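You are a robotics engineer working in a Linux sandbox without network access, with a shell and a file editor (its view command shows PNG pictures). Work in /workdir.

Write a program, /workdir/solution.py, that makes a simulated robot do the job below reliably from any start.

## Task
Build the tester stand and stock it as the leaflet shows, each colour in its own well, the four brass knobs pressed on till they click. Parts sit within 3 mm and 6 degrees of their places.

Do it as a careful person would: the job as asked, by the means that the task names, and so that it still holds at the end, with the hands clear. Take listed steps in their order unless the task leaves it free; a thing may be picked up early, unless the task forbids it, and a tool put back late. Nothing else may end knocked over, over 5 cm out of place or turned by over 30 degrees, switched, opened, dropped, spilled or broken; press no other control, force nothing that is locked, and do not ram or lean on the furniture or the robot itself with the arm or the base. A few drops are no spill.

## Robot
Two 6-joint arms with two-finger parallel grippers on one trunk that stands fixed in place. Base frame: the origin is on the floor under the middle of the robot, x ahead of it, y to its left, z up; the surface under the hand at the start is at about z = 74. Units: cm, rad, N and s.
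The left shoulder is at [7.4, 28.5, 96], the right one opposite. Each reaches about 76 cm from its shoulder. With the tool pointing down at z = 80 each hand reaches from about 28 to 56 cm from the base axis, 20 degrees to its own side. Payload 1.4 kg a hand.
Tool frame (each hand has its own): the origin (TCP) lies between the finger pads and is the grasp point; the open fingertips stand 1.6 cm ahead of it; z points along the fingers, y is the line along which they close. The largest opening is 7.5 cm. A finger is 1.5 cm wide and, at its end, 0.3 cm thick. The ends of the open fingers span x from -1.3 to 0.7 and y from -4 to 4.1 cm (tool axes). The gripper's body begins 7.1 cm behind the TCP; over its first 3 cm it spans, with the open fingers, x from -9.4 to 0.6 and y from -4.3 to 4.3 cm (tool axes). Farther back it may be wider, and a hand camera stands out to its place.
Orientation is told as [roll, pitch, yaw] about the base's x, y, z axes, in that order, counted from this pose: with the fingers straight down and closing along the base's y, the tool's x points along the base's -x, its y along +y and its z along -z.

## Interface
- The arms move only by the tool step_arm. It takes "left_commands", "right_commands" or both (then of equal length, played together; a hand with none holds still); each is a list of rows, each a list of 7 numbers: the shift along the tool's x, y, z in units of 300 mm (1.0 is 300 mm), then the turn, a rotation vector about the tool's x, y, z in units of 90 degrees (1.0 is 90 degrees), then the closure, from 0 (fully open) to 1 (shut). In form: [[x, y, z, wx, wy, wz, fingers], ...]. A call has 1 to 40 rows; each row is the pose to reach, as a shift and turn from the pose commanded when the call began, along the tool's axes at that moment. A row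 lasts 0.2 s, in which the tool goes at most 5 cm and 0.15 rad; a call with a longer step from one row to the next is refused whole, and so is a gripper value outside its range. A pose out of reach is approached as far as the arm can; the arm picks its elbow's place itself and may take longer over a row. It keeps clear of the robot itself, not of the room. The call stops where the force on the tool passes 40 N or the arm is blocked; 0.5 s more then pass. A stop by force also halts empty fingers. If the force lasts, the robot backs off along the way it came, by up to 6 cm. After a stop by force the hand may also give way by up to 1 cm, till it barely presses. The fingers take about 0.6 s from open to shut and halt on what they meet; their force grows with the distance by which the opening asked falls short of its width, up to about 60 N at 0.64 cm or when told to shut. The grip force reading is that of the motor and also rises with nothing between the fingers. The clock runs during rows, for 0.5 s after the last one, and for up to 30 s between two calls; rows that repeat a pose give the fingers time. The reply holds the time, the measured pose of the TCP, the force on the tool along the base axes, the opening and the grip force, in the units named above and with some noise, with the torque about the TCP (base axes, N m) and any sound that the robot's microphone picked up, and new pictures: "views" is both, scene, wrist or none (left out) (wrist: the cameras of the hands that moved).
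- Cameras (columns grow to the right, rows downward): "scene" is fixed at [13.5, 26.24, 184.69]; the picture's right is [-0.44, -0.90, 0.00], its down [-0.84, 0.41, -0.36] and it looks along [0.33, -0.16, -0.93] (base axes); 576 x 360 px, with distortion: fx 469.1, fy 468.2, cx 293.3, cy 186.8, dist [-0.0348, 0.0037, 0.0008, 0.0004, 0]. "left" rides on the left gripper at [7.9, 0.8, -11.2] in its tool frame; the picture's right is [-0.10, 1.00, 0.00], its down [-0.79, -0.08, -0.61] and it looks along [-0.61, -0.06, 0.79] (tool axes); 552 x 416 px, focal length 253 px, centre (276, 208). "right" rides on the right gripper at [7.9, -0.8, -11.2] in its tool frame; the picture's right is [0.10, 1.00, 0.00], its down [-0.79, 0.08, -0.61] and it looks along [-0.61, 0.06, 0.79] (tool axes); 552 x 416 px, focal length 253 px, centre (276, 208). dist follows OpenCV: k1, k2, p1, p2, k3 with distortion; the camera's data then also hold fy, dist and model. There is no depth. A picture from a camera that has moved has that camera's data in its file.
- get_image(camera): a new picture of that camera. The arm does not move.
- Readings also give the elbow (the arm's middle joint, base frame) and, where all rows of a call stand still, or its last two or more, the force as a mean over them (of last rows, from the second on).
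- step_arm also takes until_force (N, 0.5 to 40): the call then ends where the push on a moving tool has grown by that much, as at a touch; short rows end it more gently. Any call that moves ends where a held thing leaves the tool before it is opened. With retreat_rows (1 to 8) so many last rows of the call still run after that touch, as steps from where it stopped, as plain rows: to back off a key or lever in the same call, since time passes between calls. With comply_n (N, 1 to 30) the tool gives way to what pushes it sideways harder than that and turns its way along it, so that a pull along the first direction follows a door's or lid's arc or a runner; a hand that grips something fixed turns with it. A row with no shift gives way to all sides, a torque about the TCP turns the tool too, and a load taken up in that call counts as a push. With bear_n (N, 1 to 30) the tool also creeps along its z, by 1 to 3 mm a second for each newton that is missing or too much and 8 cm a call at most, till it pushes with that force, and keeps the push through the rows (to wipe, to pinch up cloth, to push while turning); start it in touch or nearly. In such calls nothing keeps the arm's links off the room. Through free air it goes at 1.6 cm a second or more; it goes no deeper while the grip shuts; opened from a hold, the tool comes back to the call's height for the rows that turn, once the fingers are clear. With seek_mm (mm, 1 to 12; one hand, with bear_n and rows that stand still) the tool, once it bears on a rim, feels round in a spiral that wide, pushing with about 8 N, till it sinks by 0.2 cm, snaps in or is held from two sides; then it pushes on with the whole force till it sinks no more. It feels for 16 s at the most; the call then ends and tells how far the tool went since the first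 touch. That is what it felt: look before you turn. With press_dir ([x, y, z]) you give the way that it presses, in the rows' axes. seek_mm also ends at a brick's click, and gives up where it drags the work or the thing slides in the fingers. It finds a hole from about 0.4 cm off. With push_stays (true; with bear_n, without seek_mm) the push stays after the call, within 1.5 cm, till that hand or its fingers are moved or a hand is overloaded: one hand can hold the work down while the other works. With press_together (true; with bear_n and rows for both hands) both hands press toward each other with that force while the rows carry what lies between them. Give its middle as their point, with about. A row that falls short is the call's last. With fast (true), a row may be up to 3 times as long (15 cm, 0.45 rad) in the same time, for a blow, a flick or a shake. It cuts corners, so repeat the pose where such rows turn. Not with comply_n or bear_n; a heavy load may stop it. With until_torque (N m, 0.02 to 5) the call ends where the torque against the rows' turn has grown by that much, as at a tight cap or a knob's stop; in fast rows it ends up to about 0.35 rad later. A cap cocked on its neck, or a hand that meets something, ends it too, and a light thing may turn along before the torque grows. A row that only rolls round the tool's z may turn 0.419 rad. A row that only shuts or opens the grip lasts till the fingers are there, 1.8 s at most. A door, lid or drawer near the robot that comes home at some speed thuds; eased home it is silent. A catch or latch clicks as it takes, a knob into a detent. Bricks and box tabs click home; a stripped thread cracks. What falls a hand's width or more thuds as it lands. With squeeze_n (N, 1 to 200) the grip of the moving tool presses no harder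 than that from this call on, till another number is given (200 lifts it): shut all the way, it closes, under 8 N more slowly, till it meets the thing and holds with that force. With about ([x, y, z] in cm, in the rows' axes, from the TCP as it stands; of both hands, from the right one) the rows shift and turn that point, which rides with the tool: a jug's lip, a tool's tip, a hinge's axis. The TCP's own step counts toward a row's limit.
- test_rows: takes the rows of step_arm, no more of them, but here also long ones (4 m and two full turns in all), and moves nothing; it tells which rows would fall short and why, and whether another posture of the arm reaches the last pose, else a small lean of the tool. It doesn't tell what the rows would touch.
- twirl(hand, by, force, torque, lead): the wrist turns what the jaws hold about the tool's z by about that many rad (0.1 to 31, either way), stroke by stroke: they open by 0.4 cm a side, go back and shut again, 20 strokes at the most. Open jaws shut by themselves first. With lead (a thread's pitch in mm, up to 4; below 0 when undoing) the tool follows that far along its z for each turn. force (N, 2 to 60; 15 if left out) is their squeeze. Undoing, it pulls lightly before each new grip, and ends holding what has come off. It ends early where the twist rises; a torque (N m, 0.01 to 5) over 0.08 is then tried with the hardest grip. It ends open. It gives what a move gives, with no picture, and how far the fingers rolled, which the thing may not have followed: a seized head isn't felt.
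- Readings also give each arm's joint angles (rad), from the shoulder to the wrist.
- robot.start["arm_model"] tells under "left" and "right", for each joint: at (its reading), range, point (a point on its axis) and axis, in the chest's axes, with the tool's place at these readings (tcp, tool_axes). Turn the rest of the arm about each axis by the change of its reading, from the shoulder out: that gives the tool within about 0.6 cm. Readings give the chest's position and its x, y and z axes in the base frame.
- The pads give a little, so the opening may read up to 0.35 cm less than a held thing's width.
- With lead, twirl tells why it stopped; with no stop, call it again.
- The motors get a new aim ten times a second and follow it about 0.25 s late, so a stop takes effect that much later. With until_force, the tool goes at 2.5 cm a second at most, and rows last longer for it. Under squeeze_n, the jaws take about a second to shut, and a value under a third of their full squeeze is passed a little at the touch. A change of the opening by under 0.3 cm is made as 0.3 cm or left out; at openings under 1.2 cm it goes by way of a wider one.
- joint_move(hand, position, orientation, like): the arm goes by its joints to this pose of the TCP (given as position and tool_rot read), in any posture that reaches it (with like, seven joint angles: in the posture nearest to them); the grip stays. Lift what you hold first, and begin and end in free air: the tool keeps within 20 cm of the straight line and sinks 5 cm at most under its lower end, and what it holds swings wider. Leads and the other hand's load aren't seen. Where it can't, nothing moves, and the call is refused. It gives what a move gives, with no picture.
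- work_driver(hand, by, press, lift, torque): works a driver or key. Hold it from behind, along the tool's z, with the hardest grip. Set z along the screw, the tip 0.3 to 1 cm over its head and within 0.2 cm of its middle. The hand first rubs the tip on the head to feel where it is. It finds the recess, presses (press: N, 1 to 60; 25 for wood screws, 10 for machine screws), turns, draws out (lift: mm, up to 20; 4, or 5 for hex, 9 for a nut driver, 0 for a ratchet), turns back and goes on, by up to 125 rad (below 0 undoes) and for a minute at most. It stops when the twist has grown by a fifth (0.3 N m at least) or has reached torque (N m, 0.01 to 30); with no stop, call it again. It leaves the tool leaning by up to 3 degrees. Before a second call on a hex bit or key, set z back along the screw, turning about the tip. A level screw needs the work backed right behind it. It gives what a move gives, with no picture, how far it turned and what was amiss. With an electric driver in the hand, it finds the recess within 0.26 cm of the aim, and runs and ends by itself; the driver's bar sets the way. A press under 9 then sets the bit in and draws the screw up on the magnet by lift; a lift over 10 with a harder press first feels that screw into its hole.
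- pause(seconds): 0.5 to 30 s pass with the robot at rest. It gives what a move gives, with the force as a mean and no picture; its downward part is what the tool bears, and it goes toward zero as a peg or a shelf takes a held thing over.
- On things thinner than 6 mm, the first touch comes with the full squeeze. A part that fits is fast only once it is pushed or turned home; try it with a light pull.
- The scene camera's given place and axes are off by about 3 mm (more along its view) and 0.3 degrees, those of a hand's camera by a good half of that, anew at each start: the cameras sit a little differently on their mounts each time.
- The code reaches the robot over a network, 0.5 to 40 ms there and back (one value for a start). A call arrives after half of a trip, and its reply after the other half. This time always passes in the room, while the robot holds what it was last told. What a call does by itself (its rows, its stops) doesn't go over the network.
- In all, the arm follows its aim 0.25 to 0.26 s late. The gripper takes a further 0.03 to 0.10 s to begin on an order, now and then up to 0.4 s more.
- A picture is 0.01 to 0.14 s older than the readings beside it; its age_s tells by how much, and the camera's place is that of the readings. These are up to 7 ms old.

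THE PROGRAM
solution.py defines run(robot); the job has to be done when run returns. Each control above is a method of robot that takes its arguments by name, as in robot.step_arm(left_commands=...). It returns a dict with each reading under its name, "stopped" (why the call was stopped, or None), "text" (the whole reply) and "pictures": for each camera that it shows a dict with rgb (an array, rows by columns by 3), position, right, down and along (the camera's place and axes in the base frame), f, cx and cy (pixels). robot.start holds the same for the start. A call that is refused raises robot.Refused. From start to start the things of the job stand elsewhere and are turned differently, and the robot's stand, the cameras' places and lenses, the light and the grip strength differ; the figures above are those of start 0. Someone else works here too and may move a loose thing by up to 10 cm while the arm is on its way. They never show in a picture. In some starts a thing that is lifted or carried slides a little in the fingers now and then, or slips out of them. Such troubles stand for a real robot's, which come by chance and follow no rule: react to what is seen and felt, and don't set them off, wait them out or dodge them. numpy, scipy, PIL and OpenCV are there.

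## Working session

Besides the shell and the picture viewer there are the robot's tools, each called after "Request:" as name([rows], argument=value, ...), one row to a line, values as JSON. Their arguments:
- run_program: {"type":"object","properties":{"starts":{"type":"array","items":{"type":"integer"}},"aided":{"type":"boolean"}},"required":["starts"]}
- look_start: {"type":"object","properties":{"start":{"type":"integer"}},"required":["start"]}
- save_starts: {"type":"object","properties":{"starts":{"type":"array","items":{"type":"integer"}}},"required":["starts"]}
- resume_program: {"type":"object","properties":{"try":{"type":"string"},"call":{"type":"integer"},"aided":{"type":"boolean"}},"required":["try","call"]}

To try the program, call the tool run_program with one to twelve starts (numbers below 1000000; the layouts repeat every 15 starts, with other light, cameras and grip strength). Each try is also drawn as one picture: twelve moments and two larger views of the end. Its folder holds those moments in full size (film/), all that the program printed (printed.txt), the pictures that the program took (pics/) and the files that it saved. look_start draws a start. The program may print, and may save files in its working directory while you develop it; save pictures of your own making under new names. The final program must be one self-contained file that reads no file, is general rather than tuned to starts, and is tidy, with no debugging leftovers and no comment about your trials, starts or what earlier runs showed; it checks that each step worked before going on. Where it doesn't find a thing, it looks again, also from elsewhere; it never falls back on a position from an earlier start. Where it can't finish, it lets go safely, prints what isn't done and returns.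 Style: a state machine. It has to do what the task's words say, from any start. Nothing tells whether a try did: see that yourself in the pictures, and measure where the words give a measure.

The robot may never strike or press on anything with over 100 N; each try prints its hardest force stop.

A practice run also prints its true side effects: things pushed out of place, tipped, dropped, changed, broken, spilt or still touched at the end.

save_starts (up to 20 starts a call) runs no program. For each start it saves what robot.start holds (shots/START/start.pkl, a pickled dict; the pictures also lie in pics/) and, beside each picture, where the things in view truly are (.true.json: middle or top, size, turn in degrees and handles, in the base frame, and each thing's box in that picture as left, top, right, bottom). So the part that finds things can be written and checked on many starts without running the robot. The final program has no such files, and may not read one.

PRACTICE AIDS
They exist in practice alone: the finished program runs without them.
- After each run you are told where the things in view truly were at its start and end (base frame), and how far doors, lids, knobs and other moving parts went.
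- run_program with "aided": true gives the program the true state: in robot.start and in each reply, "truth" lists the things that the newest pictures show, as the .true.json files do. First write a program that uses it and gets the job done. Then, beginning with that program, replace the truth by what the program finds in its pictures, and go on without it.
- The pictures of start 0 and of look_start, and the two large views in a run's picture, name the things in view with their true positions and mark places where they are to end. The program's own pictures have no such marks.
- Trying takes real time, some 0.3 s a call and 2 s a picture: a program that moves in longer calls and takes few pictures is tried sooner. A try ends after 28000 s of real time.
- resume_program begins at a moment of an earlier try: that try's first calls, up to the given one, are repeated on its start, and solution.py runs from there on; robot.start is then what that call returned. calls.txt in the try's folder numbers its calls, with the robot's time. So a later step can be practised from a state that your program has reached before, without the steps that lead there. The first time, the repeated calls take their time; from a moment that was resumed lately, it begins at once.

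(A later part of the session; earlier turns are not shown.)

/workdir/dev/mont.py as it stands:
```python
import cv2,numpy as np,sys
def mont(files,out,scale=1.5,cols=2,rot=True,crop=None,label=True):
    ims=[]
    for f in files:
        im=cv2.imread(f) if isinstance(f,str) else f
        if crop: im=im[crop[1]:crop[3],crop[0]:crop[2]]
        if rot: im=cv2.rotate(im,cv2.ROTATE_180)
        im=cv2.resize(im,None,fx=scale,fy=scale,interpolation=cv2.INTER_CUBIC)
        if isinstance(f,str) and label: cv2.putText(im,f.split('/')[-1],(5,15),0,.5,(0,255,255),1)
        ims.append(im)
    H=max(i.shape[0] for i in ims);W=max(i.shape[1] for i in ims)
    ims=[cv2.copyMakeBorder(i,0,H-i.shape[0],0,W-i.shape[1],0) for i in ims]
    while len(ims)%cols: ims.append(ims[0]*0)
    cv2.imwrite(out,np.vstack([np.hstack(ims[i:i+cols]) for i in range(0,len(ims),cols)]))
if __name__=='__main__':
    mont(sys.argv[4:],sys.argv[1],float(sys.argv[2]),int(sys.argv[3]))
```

```bash
cd /workdir && cat src/60_arm.py
```

```text
# ---------------------------------------------------------------- moving the arms

HAND_MIDDLE = (-3.0, 0.0, -10.0)
DOWNWARD, LONGEST_LEAD = np.eye(6)[1], 11.2
HAND_CORNERS = [(8.9, 0, -12.3), (0, 2, -1), (0, -2, -1)]
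TRUNK = Shape(boxes=[(-20, -70, 0, 15.5, 70, 86)], rods=[(x, y, 6.0, 80, 100) for x, y, _ in SHOULDER.values()])


class Trouble(Exception):
    """Something did not go as it should."""


class NoWay(Trouble):
    """A move was given up before it began."""


class Arm(Limb):
    """A soft arm: a joint only moves while its command leads it by enough to overcome its friction."""

    STIFFNESS = np.array([80.0, 80.0, 80.0, 10.0, 10.0, 10.0])
    FRICTION = np.array([4.3, 1.7, 12, 8.6, 10.5, 10.6]) / 1000
    FRICTION_PER_CM = np.array([0, 0.48, 0, 0.8, 0.6, 0]) / 1000
    SMALLEST_STEP = np.array([2.5, 4, 4, 3, 3, 3]) / 1000
    RUN_UP = np.array([7, 8, 8, 14, 14, 12]) / 1000
    HEADING = np.array([1, 1, -1, -1, 1, 1])

    def __init__(self, body, side):
        super().__init__(body.belief, side)
        self.body, self.drift = body, np.zeros(6)
        self.command = self.load = self.white = None
        self.closure, self.synced = 0.0, False

    @property
    def other(self):
        return self.body.right if self.side == "left" else self.body.left

    def spheres(self, q, width, load):
        """Centres (a row for each set of joints) and radii of spheres that cover arm, hand and load."""
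        own = hand_spheres(width)
        if load and self.load:
            points = apply(self.load.place, self.load.shape.edges[::4, :3])
            own = np.vstack([own, np.c_[points, np.full(len(points), 0.1)]])
        centres = np.concatenate([apply(self.pose_at(q), own[:, :3]), apply(self.stand, link_spheres(self.side, q + self.offsets))], -2)
        return centres, np.r_[own[:, 3], np.full(5, LINK_RADIUS)]

    def clearance(self, q, things, width=None, load=True, cap=3.0, other_at=None):
        """The least gap, at each set of joints, to the table, the things and the other arm at the joints given for it."""
        centres, radii = self.spheres(q, self.width if width is None else width, load)
        gaps = np.minimum(clearance(centres, radii, [t for t in things if t is not self.load], cap), (centres[..., 2] - radii).min(1) - TABLE)
        corners = apply(forward(self.side, q), HAND_CORNERS)
        gaps = np.minimum(gaps, TRUNK.distance(corners.reshape(-1, 3)).reshape(len(q), -1).min(1) - 2.6)
        return gaps if other_at is None else np.minimum(gaps, self.gap_to_other(q, other_at))

    def gap_to_other(self, q, other_at):
        """The room, at each set of joints, beyond what the robot keeps between its arms; it keeps more round the wrists and links."""
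        (mine, radii), (theirs, sizes) = self.spheres(q, self.width, True), self.other.spheres(other_at, self.other.width, True)
        a, b = ((r > 0.9) | (np.arange(len(r)) % 5 == 0) for r in (radii, sizes))
        return (norm(mine[:, a, None] - theirs[b], axis=-1) - 1.5 * (radii[a, None] + sizes[b])).min((1, 2)) - 3.0

    def rows(self, commands):
        back = inv(forward(self.side, self.command))
        scale = np.repeat([30, np.pi / 2], 3)
        return [[*map(float, untwist(back @ forward(self.side, q)) / scale), self.closure] for q in commands]

    def play(self, commands, **options):
        """Sends joint commands, a row for each and more where a step would be too long."""
        rows = [self.command]
        for q in commands:
            q = within_reach(q)
            step = untwist(inv(forward(self.side, rows[-1])) @ forward(self.side, q))
            parts = int(max(norm(step[:3]) / 4.3, norm(step[3:]) / 0.13)) + 1
            rows += list(np.linspace(rows[-1], q, parts + 1)[1:])
        for first in range(1, len(rows), 40):
            chunk = rows[first:first + 40]
            reply = self.body.call("step_arm", **{f"{self.side}_commands": self.rows(chunk)}, **options)
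            self.command = chunk[-1]
            if reply["stopped"] or "out of reach" in reply["text"]:
                self.body.lose_commands()
                raise Trouble(f"the {self.side} arm {reply['stopped'] or 'fell short'}")
            if self.load and not self.holds(self.load):
                raise Trouble(f"the {self.load.name} has slipped out")

    def sync(self):
        """Sets the command anew, in free air, so that it is known exactly."""
        command = within_reach(self.command_for(self.q), 0.03)
        T = forward(self.side, command)
        angles = Rotation.from_matrix(T[:3, :3] @ TOOL_DOWN).as_euler("xyz")
        with suppress(NoWay):
            reply = self.body.call("joint_move", hand=self.side, position=T[:3, 3].tolist(), orientation=angles.tolist())
            self.command, self.synced = command, True
            if reply["stopped"]:
                self.body.lose_commands()

    def lead_against(self, q, force, point, torque=(0, 0, 0)):
        """The lead with which the joints exert a force at a point, and a torque in N cm."""
        return np.r_[force, torque] @ self.jacobian(q, point) / 100 / self.STIFFNESS

    def command_for(self, q, heading=0):
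        """The command that brings the joints to q when they come with the signs of heading; for zero, that keeps them there."""
        pose = self.pose_at(q)
        levers = np.abs(self.jacobian(q, apply(pose, HAND_MIDDLE))[2])
        command = q + self.drift + np.sign(heading) * (self.FRICTION + self.FRICTION_PER_CM * levers)
        if self.load:
            command += self.lead_against(q, self.load.grip.weight * UP, apply(pose @ self.load.place, self.load.shape.middle))
        return command

    def lever(self, point):
        """How far a point on the tool sinks for a radian of the shoulder."""
        return -self.jacobian(self.q, point)[2, 1]

    def follow(self, path, rest=2):
        """Takes the joints through a path; those with next to nothing to do stay where they are."""
        path = np.vstack([self.q, path])
        idle = np.abs(path - self.q).max(0) < self.SMALLEST_STEP
        path[:, idle] = self.q[idle]
        commands = [self.command_for(q, q - before) for before, q in zip(path, path[1:])]
        self.via = [q for q in path[1:-1] if norm(q - path[-1]) > 0.05]
        self.play(commands + commands[-1:] * rest)

    def approach(self, goal):
        """Backs off the joints that have to move, toward the robot, and brings them in from there; learns from what they miss."""
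        moving = goal != self.q
        heading = self.HEADING * moving
        run_up, goal = self.RUN_UP * heading, goal + self.lag * moving + self.PLAY * heading
        self.via = [goal - 2 * run_up]
        self.play([self.command_for(goal - run_up, -heading)] * 2
                  + [self.command_for(goal - share * run_up, heading) for share in (1, 0.5, 0, 0, 0)])
        if norm((self.pose_at(goal) - self.pose)[:3, 3]) > 0.9:
            raise Trouble(f"something is in the way of the {self.side} hand")
        self.drift += 0.25 * moving * np.clip(goal - self.q, -self.RUN_UP, self.RUN_UP)
        self.drift = np.clip(self.drift, -self.RUN_UP, self.RUN_UP)

    def straight(self, pose, pace=0.6, rest=2):
        """Moves the tool along a straight line, by pace cm a row."""
        start = self.pose
        step = untwist(inv(start) @ pose)
        count = int(max(norm(step[:3]), 25 * norm(step[3:])) / pace) + 1
        path = self.joints_for(np.array([start @ twist(step * share) for share in np.arange(1, count + 1) / count]))
        if joint_room(path).min() < -0.1:
            raise NoWay(f"the {self.side} arm can't reach")
        self.follow(path, rest)

    def withdraw(self, distance):
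        """Backs the hand away, as nearly along its way out as the arm reaches."""
        inward = (SHOULDER[self.side] - self.pose[:3, 3]) * (1, 1, 0)
        poses = frame(p=np.outer((0, 0.2, 0.4, 0.7), distance * inward / norm(inward))) @ backed(self.pose, distance)
        self.straight(poses[np.minimum(joint_room(self.joints_for(poses)), 0).argmax()], pace=0.9)

    def travel(self, goal, things):
        if not self.synced:
            self.sync()
        stops = route(self, goal, things)
        path = []
        for start, end in zip(stops, stops[1:]):
            count = int(sweep(self, start, end) / 2.6 + 2.5)
            shares = np.arange(1, count + 1) / count
            path += list(start + np.outer(shares - 0.6 * np.sin(2 * np.pi * shares) / (2 * np.pi), end - start))
        self.follow(path, rest=3)

    def nearest(self, rider, goal, leeway, free):
        """The joints that bring a frame riding on the tool nearest to the goal when only the free ones move, and the miss in leeways."""
        q = self.q.copy()
        for _ in range(3):
            T = self.pose_at(q) @ rider
            miss = untwist(inv(T) @ goal) / leeway
            J = block_diag(T[:3, :3].T, T[:3, :3].T) @ self.jacobian(q, T[:3, 3]) / leeway[:, None]
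            q[free] += np.linalg.pinv(J[:, free]) @ miss
        return q, norm(miss)

    def miss(self, rider, goal, leeway, hover):
        """How far the rider is off the goal; from a hover, how far it would be once the shoulder alone had lowered it."""
        height = (self.pose @ rider - goal)[2, 3]
        if hover and not 0.35 * hover < height < 1.8 * hover:
            return np.inf
        return self.nearest(rider, goal, leeway, [1] if hover else [])[1]

    def aim(self, rider, goal, leeway, hover=0.0):
        """Works at the miss until it is small, with no more joints than need be, since each comes to rest a little at random."""
        for attempt in range(10):
            if self.miss(rider, goal, leeway, hover) < 1 + 0.06 * attempt:
                break
            for free in ([0, 4, 5], [3], [0, 3, 4, 5], [1, 2, 3], [0, 1, 2, 3, 4, 5]):
                q, miss = self.nearest(rider, goal, leeway, sorted({*free, 1}) if hover else free)
                if miss < 0.7:
                    break
            if hover:
                q[1] -= hover / self.lever(goal[:3, 3])
                if 1 not in free and abs(q[1] - self.q[1]) * self.lever(goal[:3, 3]) < 0.4 * hover:
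                    q[1] = self.q[1]
            self.approach(q)

    def bear(self, goal, force, point, rows=2):
        """Heads for the goal, and presses down with a force at a point on the tool once there."""
        heading = np.where(np.abs(goal - self.q) < self.SMALLEST_STEP, 0, goal - self.q)
        command = self.command_for(goal, heading) + self.lead_against(goal, -force * UP, point)
        self.play([(self.command + command) / 2] + [command] * (rows - 1))

    def push(self, goal, force, point):
        """Presses down hard. Where that takes too long a lead, the push leans toward the line from the wrist, where the arm is stiffer."""
        stiff = point - apply(self.stand, linkage(self.side, goal + self.offsets)[1][3])
        for share in np.linspace(0, 1, 11):
            lead = self.lead_against(goal, -force * (UP + share * stiff * (1, 1, 0) / stiff[2]), point)
            command = self.command_for(goal, lead) + lead
            if norm((self.pose_at(command) - self.pose)[:3, 3]) < LONGEST_LEAD:
                break
        self.play([command] * 2)

    def wiggle(self, goal, force, point, sideways, arm_length):
        """Eases off, then presses down lightly while a sideways force goes round and a twist goes to and fro."""
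        command = self.command_for(goal, DOWNWARD) + self.lead_against(goal, -force * UP, point)
        leads = [self.lead_against(goal, sideways * np.array([np.cos(a), np.sin(a), 0]), point, sideways * arm_length * np.sin(0.75 * a) * UP)
                 for a in np.arange(16) * np.pi / 4]
        self.play([self.command_for(goal, -DOWNWARD)] * 2 + [command + lead for lead in leads] + [command] * 2)

    def sink(self, landing, depth):
        """Lowers the load to the landing and on into its seat, wiggling it where it stalls. Returns how deep it went."""
        def gone():
            return ((top - self.pose) @ self.load.place)[2, 3]

        top, stalls = self.pose_at(landing), 0
        point = (top @ self.load.place)[:3, 3]
        self.follow([(self.q + landing) / 2, landing + DOWNWARD * 0.2 / self.lever(point)], rest=0)
        while gone() < depth + 0.3 and stalls <= (0 if gone() > depth - min(0.3, 0.4 * depth) else 5 if gone() > 0.1 else 3):
            before = gone()
            goal = self.joints_for(shift(z=-before - (0.05 if stalls else 0.15 if before < 0.1 else 0.45)) @ top)
            if stalls:
                self.wiggle(goal, 1.5, point, 1.0 + 0.8 * stalls, 3 + 0.6 * self.load.shape.high[:2].max())
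            else:
                self.bear(goal, 2.0, point)
            stalls = 0 if gone() - before > (0.15 if stalls else 0.06) else stalls + 1
        return gone()

    def set_down(self):
        """Lowers the load until something bears it."""
        for _ in range(60):
            before, point = self.pose[2, 3], (self.pose @ self.load.place)[:3, 3]
            self.bear(self.joints_for(shift(z=-0.6) @ self.pose), 1.0, point, rows=3)
            if before - self.pose[2, 3] < 0.1:
                break

    def drag(self, poses):
        """Takes the tool through poses against friction, adding to each joint's lead what it falls short."""
        extra, most = np.zeros(6), np.array([7, 7, 5, 3, 3, 1.5]) / self.STIFFNESS
        for goal in self.joints_for(poses):
            command = self.command_for(goal, goal - self.q) + extra
            self.play([(self.command + command) / 2, command, command])
            extra = np.clip(extra + 0.6 * (goal - self.q), -most, most)

    def rest(self, rows=1, **options):
        """Takes the strain off the joints."""
        self.play([self.command_for(self.q)] * rows, **options)

    def set_opening(self, width):
        """The opening that the fingers are to take with the next rows."""
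        self.closure = max(0.0, 1 - width / 7.5)

    def holds(self, thing):
        return self.closure == 1 and abs(self.width - thing.grip.size) < 0.28

    def shut(self, squeeze):
        self.closure = 1.0
        self.rest(6, squeeze_n=squeeze)


class Body:
    """Both arms and the line to the robot."""

    def __init__(self, robot, belief):
        self.robot, self.belief, self.clicked = robot, belief, False
        self.left, self.right = self.arms = Arm(self, "left"), Arm(self, "right")
        self.read(robot.start)
        self.lose_commands()

    def lose_commands(self):
        """At the start and after a stop, all that is known of either arm's command is that it is near the reading."""
        for arm in self.arms:
            arm.command, arm.synced = arm.q, False

    def read(self, reply):
        for arm in self.arms:
            arm.read(reply)
        self.clicked |= any(sound in str(reply.get("heard")) for sound in ("snap", "click"))
        return reply

    def call(self, control, **arguments):
        try:
            return self.read(getattr(self.robot, control)(**arguments))
        except self.robot.Refused as refusal:
            raise NoWay(f"{control} was refused: {refusal}") from None

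    def picture(self, data, arm):
        picture = Picture(data, arm, arm.white)
        picture.block_fingers(arm.other, 5)
        centres, radii = arm.other.spheres(arm.other.q, arm.other.width, False)
        picture.block_spheres(centres[radii > 0.9], radii[radii > 0.9] + 0.6)
        arm.white = picture.white
        return picture

    def pictures(self, *arms):
        reply = self.call("step_arm", views="wrist", **{f"{arm.side}_commands": arm.rows([arm.command]) for arm in arms})
        return [self.picture(reply["pictures"][arm.side], arm) for arm in arms]
```

```bash
cd /workdir && cat src/90_job.py
```

```text
# ---------------------------------------------------------------- the job

VIEWS = [(29, 30, 101, 0, 12), (42, 30, 98, 0, 28), (34, 10, 98, -15, 20), (30, 42, 100, 25, 25), (24, 14, 102, -40, 8)]
PARKS = [VIEWS[0], VIEWS[3], (22, 52, 102, 50, 20)]
GRASP_LEEWAY = np.r_[0.2, 0.13, 0.16, rad([1.5, 3.0, 1.5])]
WATCH_ANGLES = [(80, 35), (60, 22), (95, 24)]
HOVER, MOST_SLIDE = 0.7, 0.7
MOST_MISHAPS, REGRASP_EVERY, MOST_SHOVES = 12, 4, 6


class State(Enum):
    SURVEY = auto()
    CALIBRATE = auto()
    READ_LEAFLET = auto()
    PLAN = auto()
    SHOVE = auto()
    PICK = auto()
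    CARRY = auto()
    ALIGN = auto()
    INSERT = auto()
    PRESS = auto()
    RELEASE = auto()
    PUT_BACK = auto()
    RECOVER = auto()
    SEARCH = auto()
    GIVE_UP = auto()
    INSPECT = auto()
    STRAIGHTEN = auto()
    FINISH = auto()
    DONE = auto()


def view_joints(arm, view):
    x, y, z, yaw, pitch = view
    return arm.joints_for(tool_pose((x, MIRROR[arm.side] * y, z), MIRROR[arm.side] * rad(yaw), rad(pitch)))


def seat_leeway(thing):
    """How exactly a thing has to be lined up with its seat, as a twist about the middle of its underside."""
    x, y, _ = thing.shape.high
    return np.r_[0.07, 0.07, 0.02, np.minimum([0.12 / y, 0.12 / x], rad(1.5)), rad(10) if thing.grip.round else min(0.05 / max(x, y), rad(2))]


class Job:
    """A state machine: each state is the method of the same name, which returns the next state."""

    def __init__(self, robot):
        self.belief = Belief()
        self.body, self.scene = Body(robot, self.belief), Scene(self.belief)
        self.arms, self.state = self.body.arms, State.SURVEY
        self.asked, self.steps = [], []
        self.step = self.grasp = self.shoving = self.origin = self.pinch_height = self.spin = self.trouble = None
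        self.mishaps = self.shoves = self.inspections = 0

    def run(self):
        while self.state is not State.DONE:
            try:
                self.state = getattr(self, self.state.name.lower())()
            except Trouble as trouble:
                self.trouble, self.mishaps = trouble, self.mishaps + 1
                self.state = State.RECOVER if self.mishaps <= MOST_MISHAPS else State.GIVE_UP

    # ---- helpers

    @property
    def arm(self):
        return self.grasp.arm

    def look(self, arms, *needed):
        """Each needed thing has to be seen or, if it is hidden, held or resting on something that is seen."""
        pictures = self.body.pictures(*arms)
        verdicts = [self.scene.study(picture, needed) for picture in pictures]
        for thing in needed:
            own, roots = ([verdict.get(t) for verdict in verdicts] for t in (thing, thing.root))
            if not any(own) and (False in own or not any(roots) and thing.carrier not in self.arms):
                raise Trouble(f"the {thing.name} isn't to be seen")
        return pictures

    def look_for(self, thing):
        """Looks at where a thing should be, from several sides if need be; True if it is there."""
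        for bearing, slope in ((0, 50), (35, 42), (-35, 42)):
            middle = apply(thing.pose, [thing.shape.middle])
            arm = self.body.left if middle[0, 1] > bearing / 5 else self.body.right
            with suppress(Trouble):
                if self.view(arm, middle, rad(bearing), slope, 28, thing):
                    return True
        return False

    def park(self, arm, clear_of):
        """Takes an arm to the post that is farthest from some joints of the other one."""
        posts = [view_joints(arm, view) for view in PARKS]
        arm.travel(max(posts, key=lambda post: min(arm.other.gap_to_other(clear_of, post).min(), 5)), self.scene.known())

    def travel(self, arm, goal):
        """Takes an arm to the goal. If the way isn't clear, the other arm is parked and, if need be, this one before it."""
        way = np.linspace(arm.q, goal, 10)[1:]
        if arm.gap_to_other(way, arm.other.q).min() > 1.5:
            with suppress(NoWay):
                return arm.travel(goal, self.scene.known())
        try:
            self.park(arm.other, way)
            return arm.travel(goal, self.scene.known())
        except NoWay:
            if arm.load:
                raise
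        self.park(arm, arm.other.q[None])
        self.park(arm.other, np.linspace(arm.q, goal, 10)[1:])
        return arm.travel(goal, self.scene.known())

    def view(self, arm, points, bearing, slope, distance, *needed):
        """Takes a picture of the points from about the given side; None if the arm can't get there."""
        goal = viewpoint(arm, points, bearing, slope, distance, self.scene.known())
        if goal is None:
            return None
        arm.set_opening(7.5)
        try:
            self.travel(arm, goal)
        except NoWay:
            return None
        return self.look([arm], *needed)[0]

    def entry(self, offset=(0, 0, 0)):
        """The held thing's pose as it is about to go into its seat."""
        return self.step.seat.pose @ frame(p=offset + self.step.seat.depth * UP) @ self.spin

    def post_watcher(self):
        """Puts the idle hand, if it can get there, where its camera sees the seat from another side than the working one."""
        step, watcher = self.step, self.arm.other
        hold = step.seat.pose @ self.spin @ inv(step.thing.place)
        x, y, _ = step.thing.shape.high
        points = apply(step.seat.pose, lattice((-x, x), (-y, y), step.seat.depth + 0.3))
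        bearing = yaw_of(hold[:3, :3] @ TOOL_DOWN)
        aside, slope = WATCH_ANGLES[self.mishaps % len(WATCH_ANGLES)]
        bearing = max(bearing + rad(aside), -0.3) if watcher.side == "right" else min(bearing - rad(aside), 0.3)
        if abs(bearing) > rad(100):
            bearing = 0.0
        planned = self.arm.joints_for(np.array([backed(hold, step.thing.grip.stand_off), hold]))
        goal = viewpoint(watcher, points, bearing, slope, 23, self.scene.known(), planned)
        if goal is not None and sweep(watcher, watcher.q, goal) > 1:
            watcher.set_opening(7.5)
            with suppress(NoWay):
                watcher.travel(goal, self.scene.known())

    def face(self, site):
        """Takes the open hand to where it stands off from its grasp, and looks. The site is the thing itself or its seat."""
        arm, thing, hold = self.arm, self.grasp.thing, self.grasp.holds[0]
        planned = site.pose
        arm.set_opening(thing.grip.opening)
        self.travel(arm, arm.joints_for(backed(planned @ hold, thing.grip.stand_off)))
        self.look([arm], thing)
        if norm((site.pose - planned)[:3, 3]) > 2.0:
            raise Trouble(f"the {thing.name} has been moved")
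        if np.isinf(awkwardness(arm, (site.pose @ hold)[None], 0, thing.grip, self.scene.known(without=[thing]))[0]):
            raise Trouble(f"no room to grasp the {thing.name}")

    def close_in(self, site):
        """Puts the open fingers round the thing."""
        arm, hold, pinch = self.arm, self.grasp.holds[0], frame(p=PINCH)
        arm.straight(backed(site.pose @ hold, 0.4), pace=0.9)
        for _ in range(2):
            arm.aim(pinch, site.pose @ hold @ pinch, GRASP_LEEWAY)
            self.look([arm], self.grasp.thing)
            if arm.miss(pinch, site.pose @ hold @ pinch, GRASP_LEEWAY, 0) < 2:
                break

    def take_hold(self):
        thing = self.grasp.thing
        self.face(thing)
        self.close_in(thing)
        self.arm.shut(thing.grip.squeeze)
        if not self.arm.holds(thing):
            raise Trouble(f"the fingers didn't close on the {thing.name}")

    def load_height(self):
        """How high the lowest corner of the held thing is over the mouth of its seat."""
        thing, seat = self.step.thing, self.step.seat
        x, y, _ = thing.shape.high
        return apply(thing.pose, lattice((-x, x), (-y, y), 0))[:, 2].min() - seat.pose[2, 3] - seat.depth

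    def pinched_at(self):
        """How high on the held thing the fingers are."""
        return apply(inv(self.step.thing.place), PINCH)[2]

    def let_go(self):
        arm, grip = self.arm, self.grasp.thing.grip
        arm.load = None
        arm.rest()
        arm.set_opening(grip.opening)
        arm.rest(3)
        arm.withdraw(grip.stand_off)

    def step_done(self):
        step = self.steps.pop(0)
        if not step.interim:
            step.thing.settle(step.seat)
            self.mishaps = self.shoves = 0
        return State.PLAN

    # ---- states

    def survey(self):
        for view in VIEWS:
            arms = [arm for arm in self.arms if arm.clearance(view_joints(arm, view)[None], self.scene.known())[0] > 2.5]
            for arm in arms:
                arm.set_opening(7.5)
                self.travel(arm, view_joints(arm, view))
            for picture in self.look(arms):
                for thing in self.scene.missing():
                    self.scene.find(picture, thing)
            if not self.scene.missing() and view is not VIEWS[0]:
                return State.PLAN if self.asked else State.CALIBRATE
        raise Trouble("can't find the " + ", ".join(thing.name for thing in self.scene.missing()))

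    def calibrate(self):
        """Views known things from very different postures, which tells how far each arm is off its readings."""
        scene = self.scene
        for arm, outer in zip(self.arms, (scene.rack, scene.tray)):
            for thing, bearing, slope in ((outer, 10, 20), (scene.base, -10, 68), (scene.base, -50, 30)):
                self.view(arm, apply(thing.pose, [(-3, 6 * MIRROR[arm.side], 3)]), rad(bearing) * MIRROR[arm.side], slope, 26)
            self.travel(arm, view_joints(arm, VIEWS[0]))
        return State.READ_LEAFLET

    def read_leaflet(self):
        scene = self.scene
        for distance, slope in ((22, 25), (25, 35), (21, 15), (30, 30)):
            dots = apply(scene.leaflet.pose @ shift(-0.2), [*PLAN_DOTS, BLANK_PAPER])
            picture = self.view(self.body.right if dots[0, 1] < 0 else self.body.left, dots, yaw_of(scene.easel.pose), slope, distance)
            testers = picture and (scene.read_plan(picture) or scene.find(picture, scene.easel) and scene.read_plan(picture))
            if testers:
                self.asked = leaflet_steps(scene, testers)
                self.steps, self.mishaps = list(self.asked), 0
                return State.PLAN
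        raise Trouble("can't read the leaflet")

    def plan(self):
        arms, scene = self.arms, self.scene
        self.step = self.grasp = None
        may_shove = self.shoves < MOST_SHOVES
        if may_shove and len(scene.group(scene.rack)) == 1 and astray(scene.rack, scene.rack.pose):
            self.shoving = shove_back(arms, scene, scene.rack) or clearing_shove(arms, scene)
            if self.shoving:
                return State.SHOVE
        if not self.steps:
            return State.INSPECT
        step = self.step = self.steps[0]
        if step.seated():
            return self.step_done()
        grasp = grasp_for(arms, scene, step)
        if grasp.cost > EASY_ENOUGH and step.stopover not in (None, step.thing.seat):
            self.steps.insert(0, Step(step.thing, step.stopover, interim=True))
            return State.PLAN
        if grasp.cost > EASY_ENOUGH and may_shove:
            self.shoving = helpful_shove(arms, scene, step, grasp.cost) or np.isinf(grasp.cost) and clearing_shove(arms, scene)
            if self.shoving:
                return State.SHOVE
        if np.isinf(grasp.cost):
            raise Trouble(f"the {step.thing.name} is out of reach")
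        self.grasp = grasp
        return State.PICK

    def shove(self):
        self.grasp, thing = self.shoving.grasp, self.shoving.thing
        self.shoves += 1
        self.take_hold()
        arm, start, thing.shoved = self.arm, thing.pose, True
        hold = inv(start) @ arm.pose
        length = sweep(arm, arm.q, arm.joints_for(self.shoving.pose @ hold))
        try:
            arm.drag(slide(start, self.shoving.pose, np.r_[np.linspace(0, 1, int(length / 1.5) + 3)[1:], 1, 1]) @ hold)
        finally:
            thing.put(None, on_table(arm.pose @ inv(hold)), sliding(0.6, 3))
        self.let_go()
        self.look([arm], thing)
        return State.PLAN

    def pick(self):
        self.take_hold()
        arm, thing = self.arm, self.step.thing
        lift = self.step.sites[0][1]
        self.origin = thing.seat or Seat(None, thing.pose)
        thing.pinched_by(arm, self.grasp.holds[0])
        arm.load, self.pinch_height, self.body.clicked = thing, self.pinched_at(), False
        arm.straight(shift(z=lift + 0.5) @ arm.pose, pace=0.4, rest=1)
        self.look([arm], thing)
        return State.CARRY

    def carry(self):
        arm, thing, seat = self.arm, self.step.thing, self.step.seat
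        holds = seat.pose @ thing.grip.spins @ inv(thing.place)
        costs = awkwardness(arm, holds, seat.depth + LIFT, thing.grip, self.scene.known())
        if costs.min() > self.grasp.cost + 6 or thing.grip.stands and self.pinched_at() > self.pinch_height + MOST_SLIDE:
            self.mishaps += 1
            return State.PUT_BACK
        self.spin = thing.grip.spins[costs.argmin()]
        self.travel(arm, arm.joints_for(backed(self.entry(seat.way_in) @ inv(thing.place), 4.0)))
        self.post_watcher()
        planned = seat.pose
        self.look(self.arms, thing, *seat.guides)
        if norm((seat.pose - planned)[:3, 3]) > 1.5:
            raise Trouble(f"the place for the {thing.name} has been moved")
        arm.straight(self.entry(seat.way_in + HOVER * UP) @ inv(thing.place), pace=0.8, rest=1)
        if seat.way_in.any():
            arm.straight(self.entry(0.15 * seat.way_in + HOVER * UP) @ inv(thing.place))
        return State.ALIGN

    def align(self):
        arm, thing = self.arm, self.step.thing
        leeway = seat_leeway(thing) * (1 if self.step.seat.depth else 2.5)
        for good_enough in (1.3, 1.5, 1.8, 2.1, 2.5, 3.0):
            arm.aim(thing.place, self.entry(), leeway, HOVER)
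            self.look(self.arms, thing, *self.step.seat.guides)
            if arm.miss(thing.place, self.entry(), leeway, HOVER) < good_enough:
                return State.INSERT
            if self.load_height() < -0.1:
                break
        raise Trouble(f"can't line up the {thing.name}")

    def insert(self):
        arm, step, thing = self.arm, self.step, self.step.thing
        landing, _ = arm.nearest(thing.place, self.entry(), seat_leeway(thing), [1])
        arm.sink(landing, step.seat.depth)
        arm.rest()
        thing.loosen(thing.slip(0.08, 1.5))
        self.look(self.arms, thing, *step.seat.guides)
        if step.seat.depth and step.error()[0] > 0.15 + 0.35 * step.seat.depth + 0.2 * step.clicks:
            thing.loosen(thing.slip(0.15, 3))
            raise Trouble(f"the {thing.name} didn't go in")
        return State.PRESS if step.clicks else State.RELEASE

    def press(self):
        arm, point = self.arm, self.step.thing.pose[:3, 3]
        goal = arm.joints_for(shift(z=-0.3) @ arm.pose)
        for force in range(6, 28, 2):
            arm.push(goal, force, point)
            if self.body.clicked:
                arm.push(goal, 3, point)
                return State.RELEASE
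        raise Trouble("the knob didn't click")

    def release(self):
        step, thing = self.step, self.step.thing
        if step.seat.carrier:
            thing.hand_over(step.seat.carrier)
            thing.loosen(spreads(0.1, 1.0))
        else:
            thing.put(None, on_table(thing.pose), sliding(0.5, 2))
        thing.seat = step.seat.carrier and step.seat
        self.let_go()
        self.look(self.arms, thing, *step.seat.guides)
        if not (step.clicks or step.interim or step.seated()):
            raise Trouble(f"the {thing.name} isn't seated")
        return self.step_done()

    def put_back(self):
        """Makes it the next step to set the load down, where it came from or on a free spot, whichever is the handiest."""
        arm, thing, origin = self.arm, self.step.thing, self.origin
        seats = [origin] + [Seat(None, pose) for pose in self.scene.free_spots(thing, arm.side) if thing.grip.stands]
        poses = np.array([seat.pose for seat in seats])
        costs = awkwardness(arm, poses @ inv(thing.place), origin.depth + LIFT, thing.grip, self.scene.known())
        best = np.argmin(costs + norm((poses - thing.pose)[:, :2, 3], axis=1) / 10 + [5 * bool(seat.depth) for seat in seats])
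        self.step = Step(thing, seats[best], interim=True)
        self.steps = [self.step] + [step for step in self.steps if not step.interim]
        self.grasp.cost, self.pinch_height = costs[best], self.pinched_at()
        return State.CARRY

    def recover(self):
        """Gets the hand clear. A load that is still held is tried again or, now and then, put back to be grasped anew."""
        if self.grasp:
            arm, thing = self.arm, self.grasp.thing
            if arm.load and self.step.clicks and self.body.clicked:
                return State.RELEASE
            if arm.load and arm.holds(thing):
                arm.rest()
                with suppress(NoWay):
                    arm.straight(shift(z=np.clip(1.2 - self.load_height(), 0.5, 3.5)) @ arm.pose, pace=0.4)
                self.look(self.arms, thing)
                return State.CARRY if self.mishaps % REGRASP_EVERY else State.PUT_BACK
            if arm.load:
                thing.forget()
                self.steps = [step for step in self.steps if not step.interim]
            if arm.closure == 1 or arm.clearance(arm.q[None], self.scene.known())[0] < 1:
                self.let_go()
        self.grasp = None
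        return State.SEARCH if self.step else State.SURVEY

    def search(self):
        """Looks for the step's thing and its seat; what isn't where it should be is sought all over the table."""
        wanted = [self.step.thing, *self.step.seat.guides]
        for thing in dict.fromkeys([t.root for t in wanted] + wanted):
            if thing.known and not self.look_for(thing):
                thing.forget()
        return State.SURVEY if self.scene.missing() else State.PLAN

    def give_up(self):
        """Drops the step and, if they rest on it, the later ones. A load is put back or, failing that, set down where it is."""
        print(f"Giving up: {self.trouble}.")
        scene, step = self.scene, self.step
        self.mishaps = self.shoves = 0
        if step is None:
            return State.FINISH
        vital, pending = step.thing in scene.structure, any(other.thing is step.thing and not other.interim for other in self.steps)
        self.steps = [other for other in self.steps if other.thing is not step.thing and other.thing.known and not vital]
        scene.things = scene.known()
        if self.grasp and self.arm.load:
            if pending:
                return State.PUT_BACK
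            with suppress(Trouble):
                self.arm.set_down()
            step.thing.put(None, step.thing.pose, sliding(1, 5))
            self.let_go()
        return State.PLAN if scene.base.known and scene.rack.known else State.FINISH

    def inspect(self):
        """Looks the stand over from both sides. A loose part that has left its seat is placed once more."""
        scene, self.inspections = self.scene, self.inspections + 1
        loose = [step for step in self.asked if step.done and not step.clicks and step.thing not in scene.structure]
        seen = set()
        for arm in self.arms:
            side = MIRROR[arm.side]
            picture = self.view(arm, apply(scene.base.pose, [(0, 5 * side, 10)]), yaw_of(scene.base.pose) - side * rad(25), 30, 32)
            verdicts = scene.study(picture, [step.thing for step in loose]) if picture else {}
            seen |= {step for step in loose if verdicts.get(step.thing) is not False}
        for step in loose:
            if step not in seen and not self.look_for(step.thing):
                step.thing.forget()
        if self.inspections < 2:
            self.steps = [step for step in loose if not step.done]
        if not self.steps:
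            return State.STRAIGHTEN if scene.board.settled else State.FINISH
        return State.SURVEY if scene.missing() else State.PLAN

    def straighten(self):
        """The name board has play in its slot. If it leans, the fingers narrow round it, short of a grip, till it stands upright."""
        board = self.scene.board
        self.grasp = best_grasp(self.arms, board, [(board.seat.pose, 0, self.scene.known(without=[board]))])
        for _ in range(3 if np.isfinite(self.grasp.cost) else 0):
            board.loosen(spreads(0, (0, 4, 0)))
            self.face(board.seat)
            if tilt_of(board.place) < rad(1.8):
                break
            self.close_in(board.seat)
            self.arm.set_opening(board.grip.size + 0.3)
            self.arm.rest(10)
            self.let_go()
        return State.FINISH

    def finish(self):
        for arm in self.arms:
            with suppress(Trouble):
                arm.set_opening(7.5)
                self.travel(arm, view_joints(arm, VIEWS[0]))
        undone = [f"the {step.thing.name}" for step in self.asked if not step.done] if self.asked else ["the whole stand"]
        if self.scene.rack.known and astray(self.scene.rack, self.scene.rack.pose, 1.15):
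            undone.append("putting back the rack")
        print("Not done: " + ", ".join(undone) + "." if undone else "The stand is built and stocked.")
        return State.DONE


def run(robot):
    Job(robot).run()
```

```bash
cd /workdir && cat dev/build.py && cat dev/R.py && ls dev tmp | head -100 && ls runs/031_start16 | head && ls runs/031_start16/pics | sed -n 1,5p && ls runs/031_start16/pics | wc -l
```

```text
# build.py [final] [stop=N] [from=RUN:CALL] [extra=file] [nopics]
import sys,glob,base64,os
os.chdir('/workdir'); A=dict((a.split('=')+[1])[:2] for a in sys.argv[1:])
s=''.join(open(f).read() for f in sorted(glob.glob('src/*.py')))
if 'final' not in A:
    s+=open('dev/hooks.py').read()
    if 'stop' in A: s+=f"STOP_AT = {A['stop']}\n"
    if 'nopics' in A: s+="SAVE_PICS = False\n"
    if 'from' in A:
        run,c=A['from'].split(':'); f=max(glob.glob(f'runs/{run}/s{int(c):04d}_*.pkl'),key=lambda f:('_plan' in f,os.path.getmtime(f))); print(f)
        s+=f"SNAPSHOT, FIRST_CALL = {base64.b64encode(open(f,'rb').read())!r}, {c}\n"
    if 'extra' in A: s+=open(A['extra']).read()
open('solution.py','w').write(s); compile(s,'solution.py','exec'); print(len(s.split('\n')),'lines')
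# offline replay: job,pics,truth = at(run,call)
exec(open('/workdir/dev/S.py').read())
import os,json
exec(open('/workdir/dev/hooks.py').read())
LOGF=sys.stdout; os.makedirs('/workdir/tmp/o',exist_ok=True)
def png_for(d,side,meta):
    for f in sorted(glob.glob(f'{d}/pics/*_{side}.json')):
        j=json.load(open(f))
        if j.get('age_s')==meta.get('age_s') and np.allclose(j['position'],meta['position']): return f[:-4]+'png'
def at(run,call):
    d=f'/workdir/runs/{run}'; data,raw,truth=pickle.load(open(f'{d}/b{call:04d}.pkl','rb')); job=loads(data,None); pics={}
    for side,meta in raw.items():
        arm=getattr(job.body,side); rgb=cv2.cvtColor(cv2.imread(png_for(d,side,meta)),cv2.COLOR_BGR2RGB)
        pics[side]=job.body.picture(dict(meta,rgb=rgb),arm); pics[side].number=call
    DEV['truth']=truth; DEV['job']=job
    return job,pics,truth
def show(needed=(),scale=.7,cols=2,crop=None):
    os.chdir('/workdir/tmp/o')
    for f in glob.glob('*.jpg'): os.remove(f)
    flush_fits(needed); mont(sorted(glob.glob('*.jpg')),'/workdir/tmp/m.png',scale,cols,crop=crop); os.chdir('/workdir')
Thing.settled=False
dev:
B.py
L.sh
R.py
S.py
appstat.py
arm1.py
base0.py
build.py
crop.py
fin.py
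hooks.py
ins.py
ins2.py
kin.py
lm.py
lx.py
meas.py
mis.py
mk.sh
mont.py
old_vision.py
ov.py
sub.py
truecam.py
vis0.py
xarm.py

tmp:
a.png
a.txt
a1.py
a2.py
a3.py
a4.py
a5.py
a6.py
a7.py
a8.py
aa1.py
aa2.py
aa3.py
aa4.py
aa5.py
b.png
b.py
b.txt
b1.py
b2.py
bc.py
board.py
board2.py
c.png
cal.pkl
cal1.py
cal2.py
cal3.py
cal4.py
cal5.py
calA.pkl
calB.pkl
cams007.pkl
cams5.pkl
camsL.pkl
camsR.pkl
camsR2.pkl
col.py
common.py
dry.py
dry2.py
e1.py
e2.py
e3.py
e_touch.py
ed1.py
ed2.py
ed3.py
ed4.py
ed5.py
err1.py
err2.py
errD.pkl
fg.py
find1.py
g1.py
gr.py
j1.py
j2.py
j3.py
k.py
k2.py
lay.py
lay0.pkl
lay1.pkl
lay10.pkl
lay11.pkl
lay12.pkl
lay13.pkl
lay14.pkl
lay2.pkl
b0005.pkl
b0008.pkl
b0011.pkl
b0013.pkl
b0015.pkl
b0017.pkl
b0020.pkl
b0022.pkl
b0024.pkl
b0027.pkl
000_left.json
000_left.png
000_right.json
000_right.png
000_scene.json
700
```

```bash
cd /workdir && cat dev/hooks.py 2>/dev/null | head -150; cat tmp/world.py; cat dev/sub.py; cat dev/crop.py
```

```text
# ======================= development hooks (never in the final program)
import pickle, io, os, sys, time, base64, zlib, traceback
np.set_printoptions(precision=2, suppress=True, linewidth=200)
DEV = dict(calls=0, t=0.0, job=None, fits=[], truth=None, n=0, rec=[])
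LOGF = None
def log(*a):
    global LOGF
    if LOGF is None: LOGF = open('log.txt', 'w')
    print(*a, file=LOGF, flush=True)
def mr(q): return np.round(np.asarray(q) * 1000).astype(int)
def tw(x): return np.r_[x[:3] * 10, np.degrees(x[3:])].round(1)
_call = Body.call
def call(self, control, **kw):
    DEV['calls'] += 1
    q0 = {a.side: a.q for a in self.arms}
    r = _call(self, control, **kw)
    DEV['t'] = r['time_s']
    if r.get('pictures'): DEV['truth'] = r.get('truth'); DEV['raw'] = r['pictures']
    who = sys._getframe(1).f_code.co_name
    if who == 'play':
        f = sys._getframe(2)
        who = f.f_code.co_name
        if who in ('follow', 'bear', 'rest'): who = f.f_back.f_code.co_name + '.' + who
    extra = [l for l in r['text'].split('\n') if 'heard' in l or 'click' in l or 'thud' in l or 'reach' in l or 'short' in l]
    for a in self.arms:
        rows = kw.get(a.side + '_commands')
        if (rows is not None and who != 'pictures' or kw.get('hand') == a.side) and (not DEV.get('quiet') or r['stopped'] or extra):
            log(f"  c{DEV['calls']} {r['time_s']:.1f} {a.side[0]} {who} n{len(rows or [])} dq{mr(a.q - q0[a.side])} p{a.pose[:3, 3]} w{a.width} F{r[a.side + '_contact_force']}", r['stopped'] or '', *extra)
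    DEV['rec'].append(dict(n=DEV['calls'], who=who, kw=kw, r={k: v for k, v in r.items() if k not in ('pictures',)}, q={a.side: a.q for a in self.arms}, cmd={a.side: a.command for a in self.arms}))
    return r
Body.call = call
_approach = Arm.approach
def approach(self, goal):
    free = ''.join(str(j) for j in range(6) if goal[j] != self.q[j]); DEV['quiet'] = True
    try: _approach(self, goal)
    finally: DEV['quiet'] = False
    log(f"  c{DEV['calls']} app {free} left{mr(goal - self.q)} {((self.pose_at(goal) - self.pose)[:3, 3] * 10).round(1)} drift{mr(self.drift)}")
Arm.approach = approach
_miss = Arm.miss
def miss(self, rider, goal, leeway, hover):
    m = _miss(self, rider, goal, leeway, hover)
    if sys._getframe(1).f_code.co_name != 'aim':
        q = self.nearest(rider, goal, leeway, [1] if hover else [])[0]
        log(f"     miss {m:.1f} {tw(untwist(inv(self.pose_at(q) @ rider) @ goal))} h{(self.pose @ rider - goal)[2, 3]:.2f}")
    return m
Arm.miss = miss
_sink = Arm.sink
def sink(self, *a):
    d = _sink(self, *a); log(f"     sunk {d:.2f} of {a[1]}"); return d
Arm.sink = sink
_run = Fit.run
def frun(self):
    _run(self); DEV['fits'].append(self); self.ok = False; self.who = sys._getframe(1).f_code.co_name; return self
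Fit.run = frun
_accept = Fit.accept
def accept(self, *a):
    self.ok = True; _accept(self, *a)
Fit.accept = accept
def flush_fits(needed=()):
    pics = {}
    for f in DEV['fits']: pics.setdefault(id(f.picture), []).append(f)
    for fs in pics.values():
        pic = fs[0].picture; side = pic.camera.carrier.side; k = 2
        msg = ('; '.join(f"{'' if f.ok else '!'}{'?' * (f.who == 'find')}{f.thing.name[:7]} {f.share:.2f}/{f.count}/{f.surprise:.1f}" + (f" {tw(f.x)}" if f.thing in needed else '') for f in fs if (f.thing in needed or f.who == 'find' and f.ok or f.who != 'find' and (not f.ok or f.surprise > 3))))
        if msg: log(f"   pic c{pic.number} {side[0]}:", msg)
        if SAVE_PICS:
            im = cv2.resize(cv2.cvtColor(np.clip(pic.colour * pic.white, 0, 255).astype(np.uint8), cv2.COLOR_RGB2BGR), None, fx=k, fy=k, interpolation=cv2.INTER_CUBIC)
            for f in {f.thing: f for f in fs if f.ok or f.who != 'find'}.values():
                if not len(f.edges): continue
                P, px, n = pic.project(f.relative, f.edges); s = pic.shows(px) & (P[:, 2] > 1)
                if not s.any(): continue
                o, c = pic.nearest_edges(px[s], n[s], 1.5)
                for q, oo, cc in zip(px[s], o, c):
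                    cv2.circle(im, tuple(((q + .5) * k - .5).round().astype(int).tolist()), 1, ((0, 255, 0) if f.ok else (255, 255, 0)) if abs(oo) < .8 and cc > .1 else (0, 0, 255), -1)
            cv2.imwrite(f"o{pic.number:04d}{side[0]}{'' if not os.path.exists(f'o{pic.number:04d}{side[0]}.jpg') else 'b'}.jpg", im, [cv2.IMWRITE_JPEG_QUALITY, 88])
    DEV['fits'] = []
_pictures = Body.pictures
def pictures(self, *arms):
    flush_fits()
    P = _pictures(self, *arms)
    for p in P: p.number = DEV['calls']
    if SAVE_PICS: pickle.dump((dumps(DEV['job']), {k: {a: b for a, b in v.items() if a != 'rgb'} for k, v in DEV['raw'].items()}, DEV['truth']), open(f"b{DEV['calls']:04d}.pkl", 'wb'))
    return P
Body.pictures = pictures
def true_offset(thing, base):
    T = DEV['truth'] or []
    def tp(t):
        m = [u for u in T if u['name'].endswith(t.name)]
        return min(m, key=lambda u: norm(t.pose[:2, 3] - u['centre'][:2])) if m else None
    a, b = tp(thing), tp(base)
    if a and b:
        B = flat(*b['centre'][:2], rad(b['yaw'] + 90)); B = B if abs(yaw_of(B)) < 1.6 else B @ frame(rot_z(np.pi))
        mid = apply(inv(base.pose) @ thing.pose, (thing.shape.low + thing.shape.high) / 2)
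        return f"true {apply(inv(B), np.array(a['centre']))} z{a['foot_top_z']} yaw{a['yaw'] - b['yaw']:.0f} est {mid} yaw{np.degrees(yaw_of(inv(base.pose) @ thing.pose)):.1f}"
_look = Job.look
def look(self, arms, *needed):
    try: return _look(self, arms, *needed)
    finally:
        flush_fits(needed)
        if needed and DEV['truth']:
            s = true_offset(needed[0], self.scene.base)
            if s: log('     ', s)
Job.look = look
_error = Step.error
def error(self):
    e = _error(self); log(f"     error {self.thing.name} {tw(untwist(inv(self.seat.pose) @ self.thing.pose))} {np.round(e, 2)}"); return e
Step.error = error
def constants():
    return {k: v for k, v in globals().items() if isinstance(v, (Shape, Grip))}
def dumps(job):
    names = {id(v): k for k, v in constants().items()}
    names.update({id(t.shape): 'tester:' + c for c, t in job.scene.testers.items()}); names[id(job.body.robot)] = 'robot'
    class P(pickle.Pickler):
        def persistent_id(s, o):
            if isinstance(o, type) and globals().get(o.__name__) is o and o.__module__ == Job.__module__: return 'class:' + o.__name__
            return 'state:' + o.name if isinstance(o, State) else names.get(id(o))
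    f = io.BytesIO(); P(f, 2).dump(job); return zlib.compress(f.getvalue())
def loads(data, robot):
    class U(pickle.Unpickler):
        def persistent_load(s, k):
            kind, _, name = k.partition(':')
            return robot if k == 'robot' else tester_bottle(name) if kind == 'tester' else globals()[name] if kind == 'class' else State[name] if kind == 'state' else globals()[k]
    return U(io.BytesIO(zlib.decompress(data))).load()
class Stop(BaseException): pass
def wrap_state(name):
    inner = getattr(Job, name)
    def state(self):
        what = self.steps[0].thing.name if self.steps else ''
        left = len(self.steps) if self.asked else 99
        log(f"== c{DEV['calls']} t{DEV['t']:.0f} {name.upper()} {what} ({left})" + (f" TROUBLE {self.trouble}" if name == 'recover' else ''))
        open(f"s{DEV['calls']:04d}_{name}.pkl", 'wb').write(dumps(self))
        if name == 'plan' and left <= STOP_AT: raise Stop
        t0 = time.process_time()
        try: nxt = inner(self)
        finally: flush_fits()
        if name == 'plan' and nxt in (State.PICK, State.SHOVE):
            g = self.grasp if nxt is State.PICK else self.shoving.grasp
            log(f"     {g.arm.side} cost {g.cost:.1f} pinch {apply(g.holds[0], PINCH)} pitch {np.degrees(np.arccos(-g.holds[0][2, 2])):.0f} cpu {time.process_time() - t0:.1f}",
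                '' if nxt is State.PICK else f"shove {g.thing.name} {tw(untwist(inv(g.thing.pose) @ self.shoving.pose))}")
        if name == 'shove': log(f"     shove left {tw(untwist(inv(self.shoving.thing.pose) @ self.shoving.pose))}")
        if name == 'read_leaflet': log('    ', [s.thing.name for s in self.steps if 'tester' in s.thing.name])
        return nxt
    setattr(Job, name, state)
for _s in State:
    if _s is not State.DONE: wrap_state(_s.name.lower())
def run(robot):
    if SNAPSHOT:
        job = loads(base64.b64decode(SNAPSHOT), robot); job.body.read(robot.start); DEV['calls'] = FIRST_CALL; DEV['t'] = robot.start['time_s']
exec(open('dev/S.py').read())
class FakeRobot:
    def __init__(s):
        s.start=dict(left_position=[29,30,101],left_tool_rot=[0,0,0],left_width=7.5,right_position=[29,-31,101],right_tool_rot=[0,0,0],right_width=7.5,text='')
def world(s):
    B=Belief(); body=Body(FakeRobot(),B); sc=Scene(B)
    P=pickle.load(open(f'tmp/lay{s}.pkl','rb'))
    for t,p in zip(sc.things,P):
        if t.carrier is None: t.place=p
    return body,sc
def top(things,title='',k=4.2):
    im=np.full((int(80*k),int(115*k),3),255,np.uint8); P=lambda p:(int((58-p[1])*k),int((85-p[0])*k))
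    for t in things:
        for e in apply(t.pose,t.shape.edges[:,:3]): cv2.circle(im,P(e),0,(0,0,0),-1)
    for s in SHOULDER.values(): cv2.circle(im,P(s),3,(0,0,255),-1); cv2.circle(im,P(s),int(53*k),(200,200,255),1)
    cv2.putText(im,title,(3,12),0,.45,(0,0,200)); cv2.rectangle(im,(0,0),im.shape[1::-1],(128,128,128)); return im
_world=world
def world(s):
    if s<15: return _world(s)
    rng=np.random.default_rng(s); body,sc=_world(0)
    L=[pickle.load(open(f'tmp/lay{k}.pkl','rb')) for k in range(15)]
    y0=rng.uniform(-11,2); roots=[(i,t) for i,t in enumerate(sc.things) if t.carrier is None]
    for i,t in roots: t.place=None
    for i,t in roots:
        for n in range(300):
            P=L[rng.integers(15)]; Q=L[rng.integers(15)]; e=rng.normal(size=3)*(0.6,0.6,0.03)*(1+n/60)
            t.place=flat(P[i][0,3]+e[0],y0+P[i][1,3]-P[0][1,3]+e[1]*(i>0),yaw_of(Q[i])+e[2])
            if sc.room_around(t,t.place[None])[0]>(2.5 if t.grip and t.grip.round else 1.2): break
    return body,sc
import glob
def sub(f,a,b):
    f=glob.glob(f'/workdir/src/{f}*')[0] if len(f)==2 else f
    s=open(f).read(); assert s.count(a)==1,(f,a,s.count(a)); open(f,'w').write(s.replace(a,b))
def between(f,a,z,b):
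    f=glob.glob(f'/workdir/src/{f}*')[0] if len(f)==2 else f
    s=open(f).read(); assert s.count(a)==1,(f,a,s.count(a)); i=s.index(a); k=s.index(z,i+1); open(f,'w').write(s[:i]+b+s[k:])
# crop.py RUN cx cy half scale cols calls : crops (overlay pixels, unrotated 1104x832) of overlays
import sys,glob
sys.path.insert(0,'/workdir/dev')
from mont import mont
run=sys.argv[1]; cx,cy,h=map(int,sys.argv[2:5]); F=[]
for a in sys.argv[7:]:
    n=a.rstrip('lrb'); F+=sorted(glob.glob(f'/workdir/runs/{run}/o{int(n):04d}{a[len(n):]}*.jpg'))
mont(F,'/workdir/tmp/m.png',float(sys.argv[5]),int(sys.argv[6]),crop=(cx-h,cy-h,cx+h,cy+h))
```

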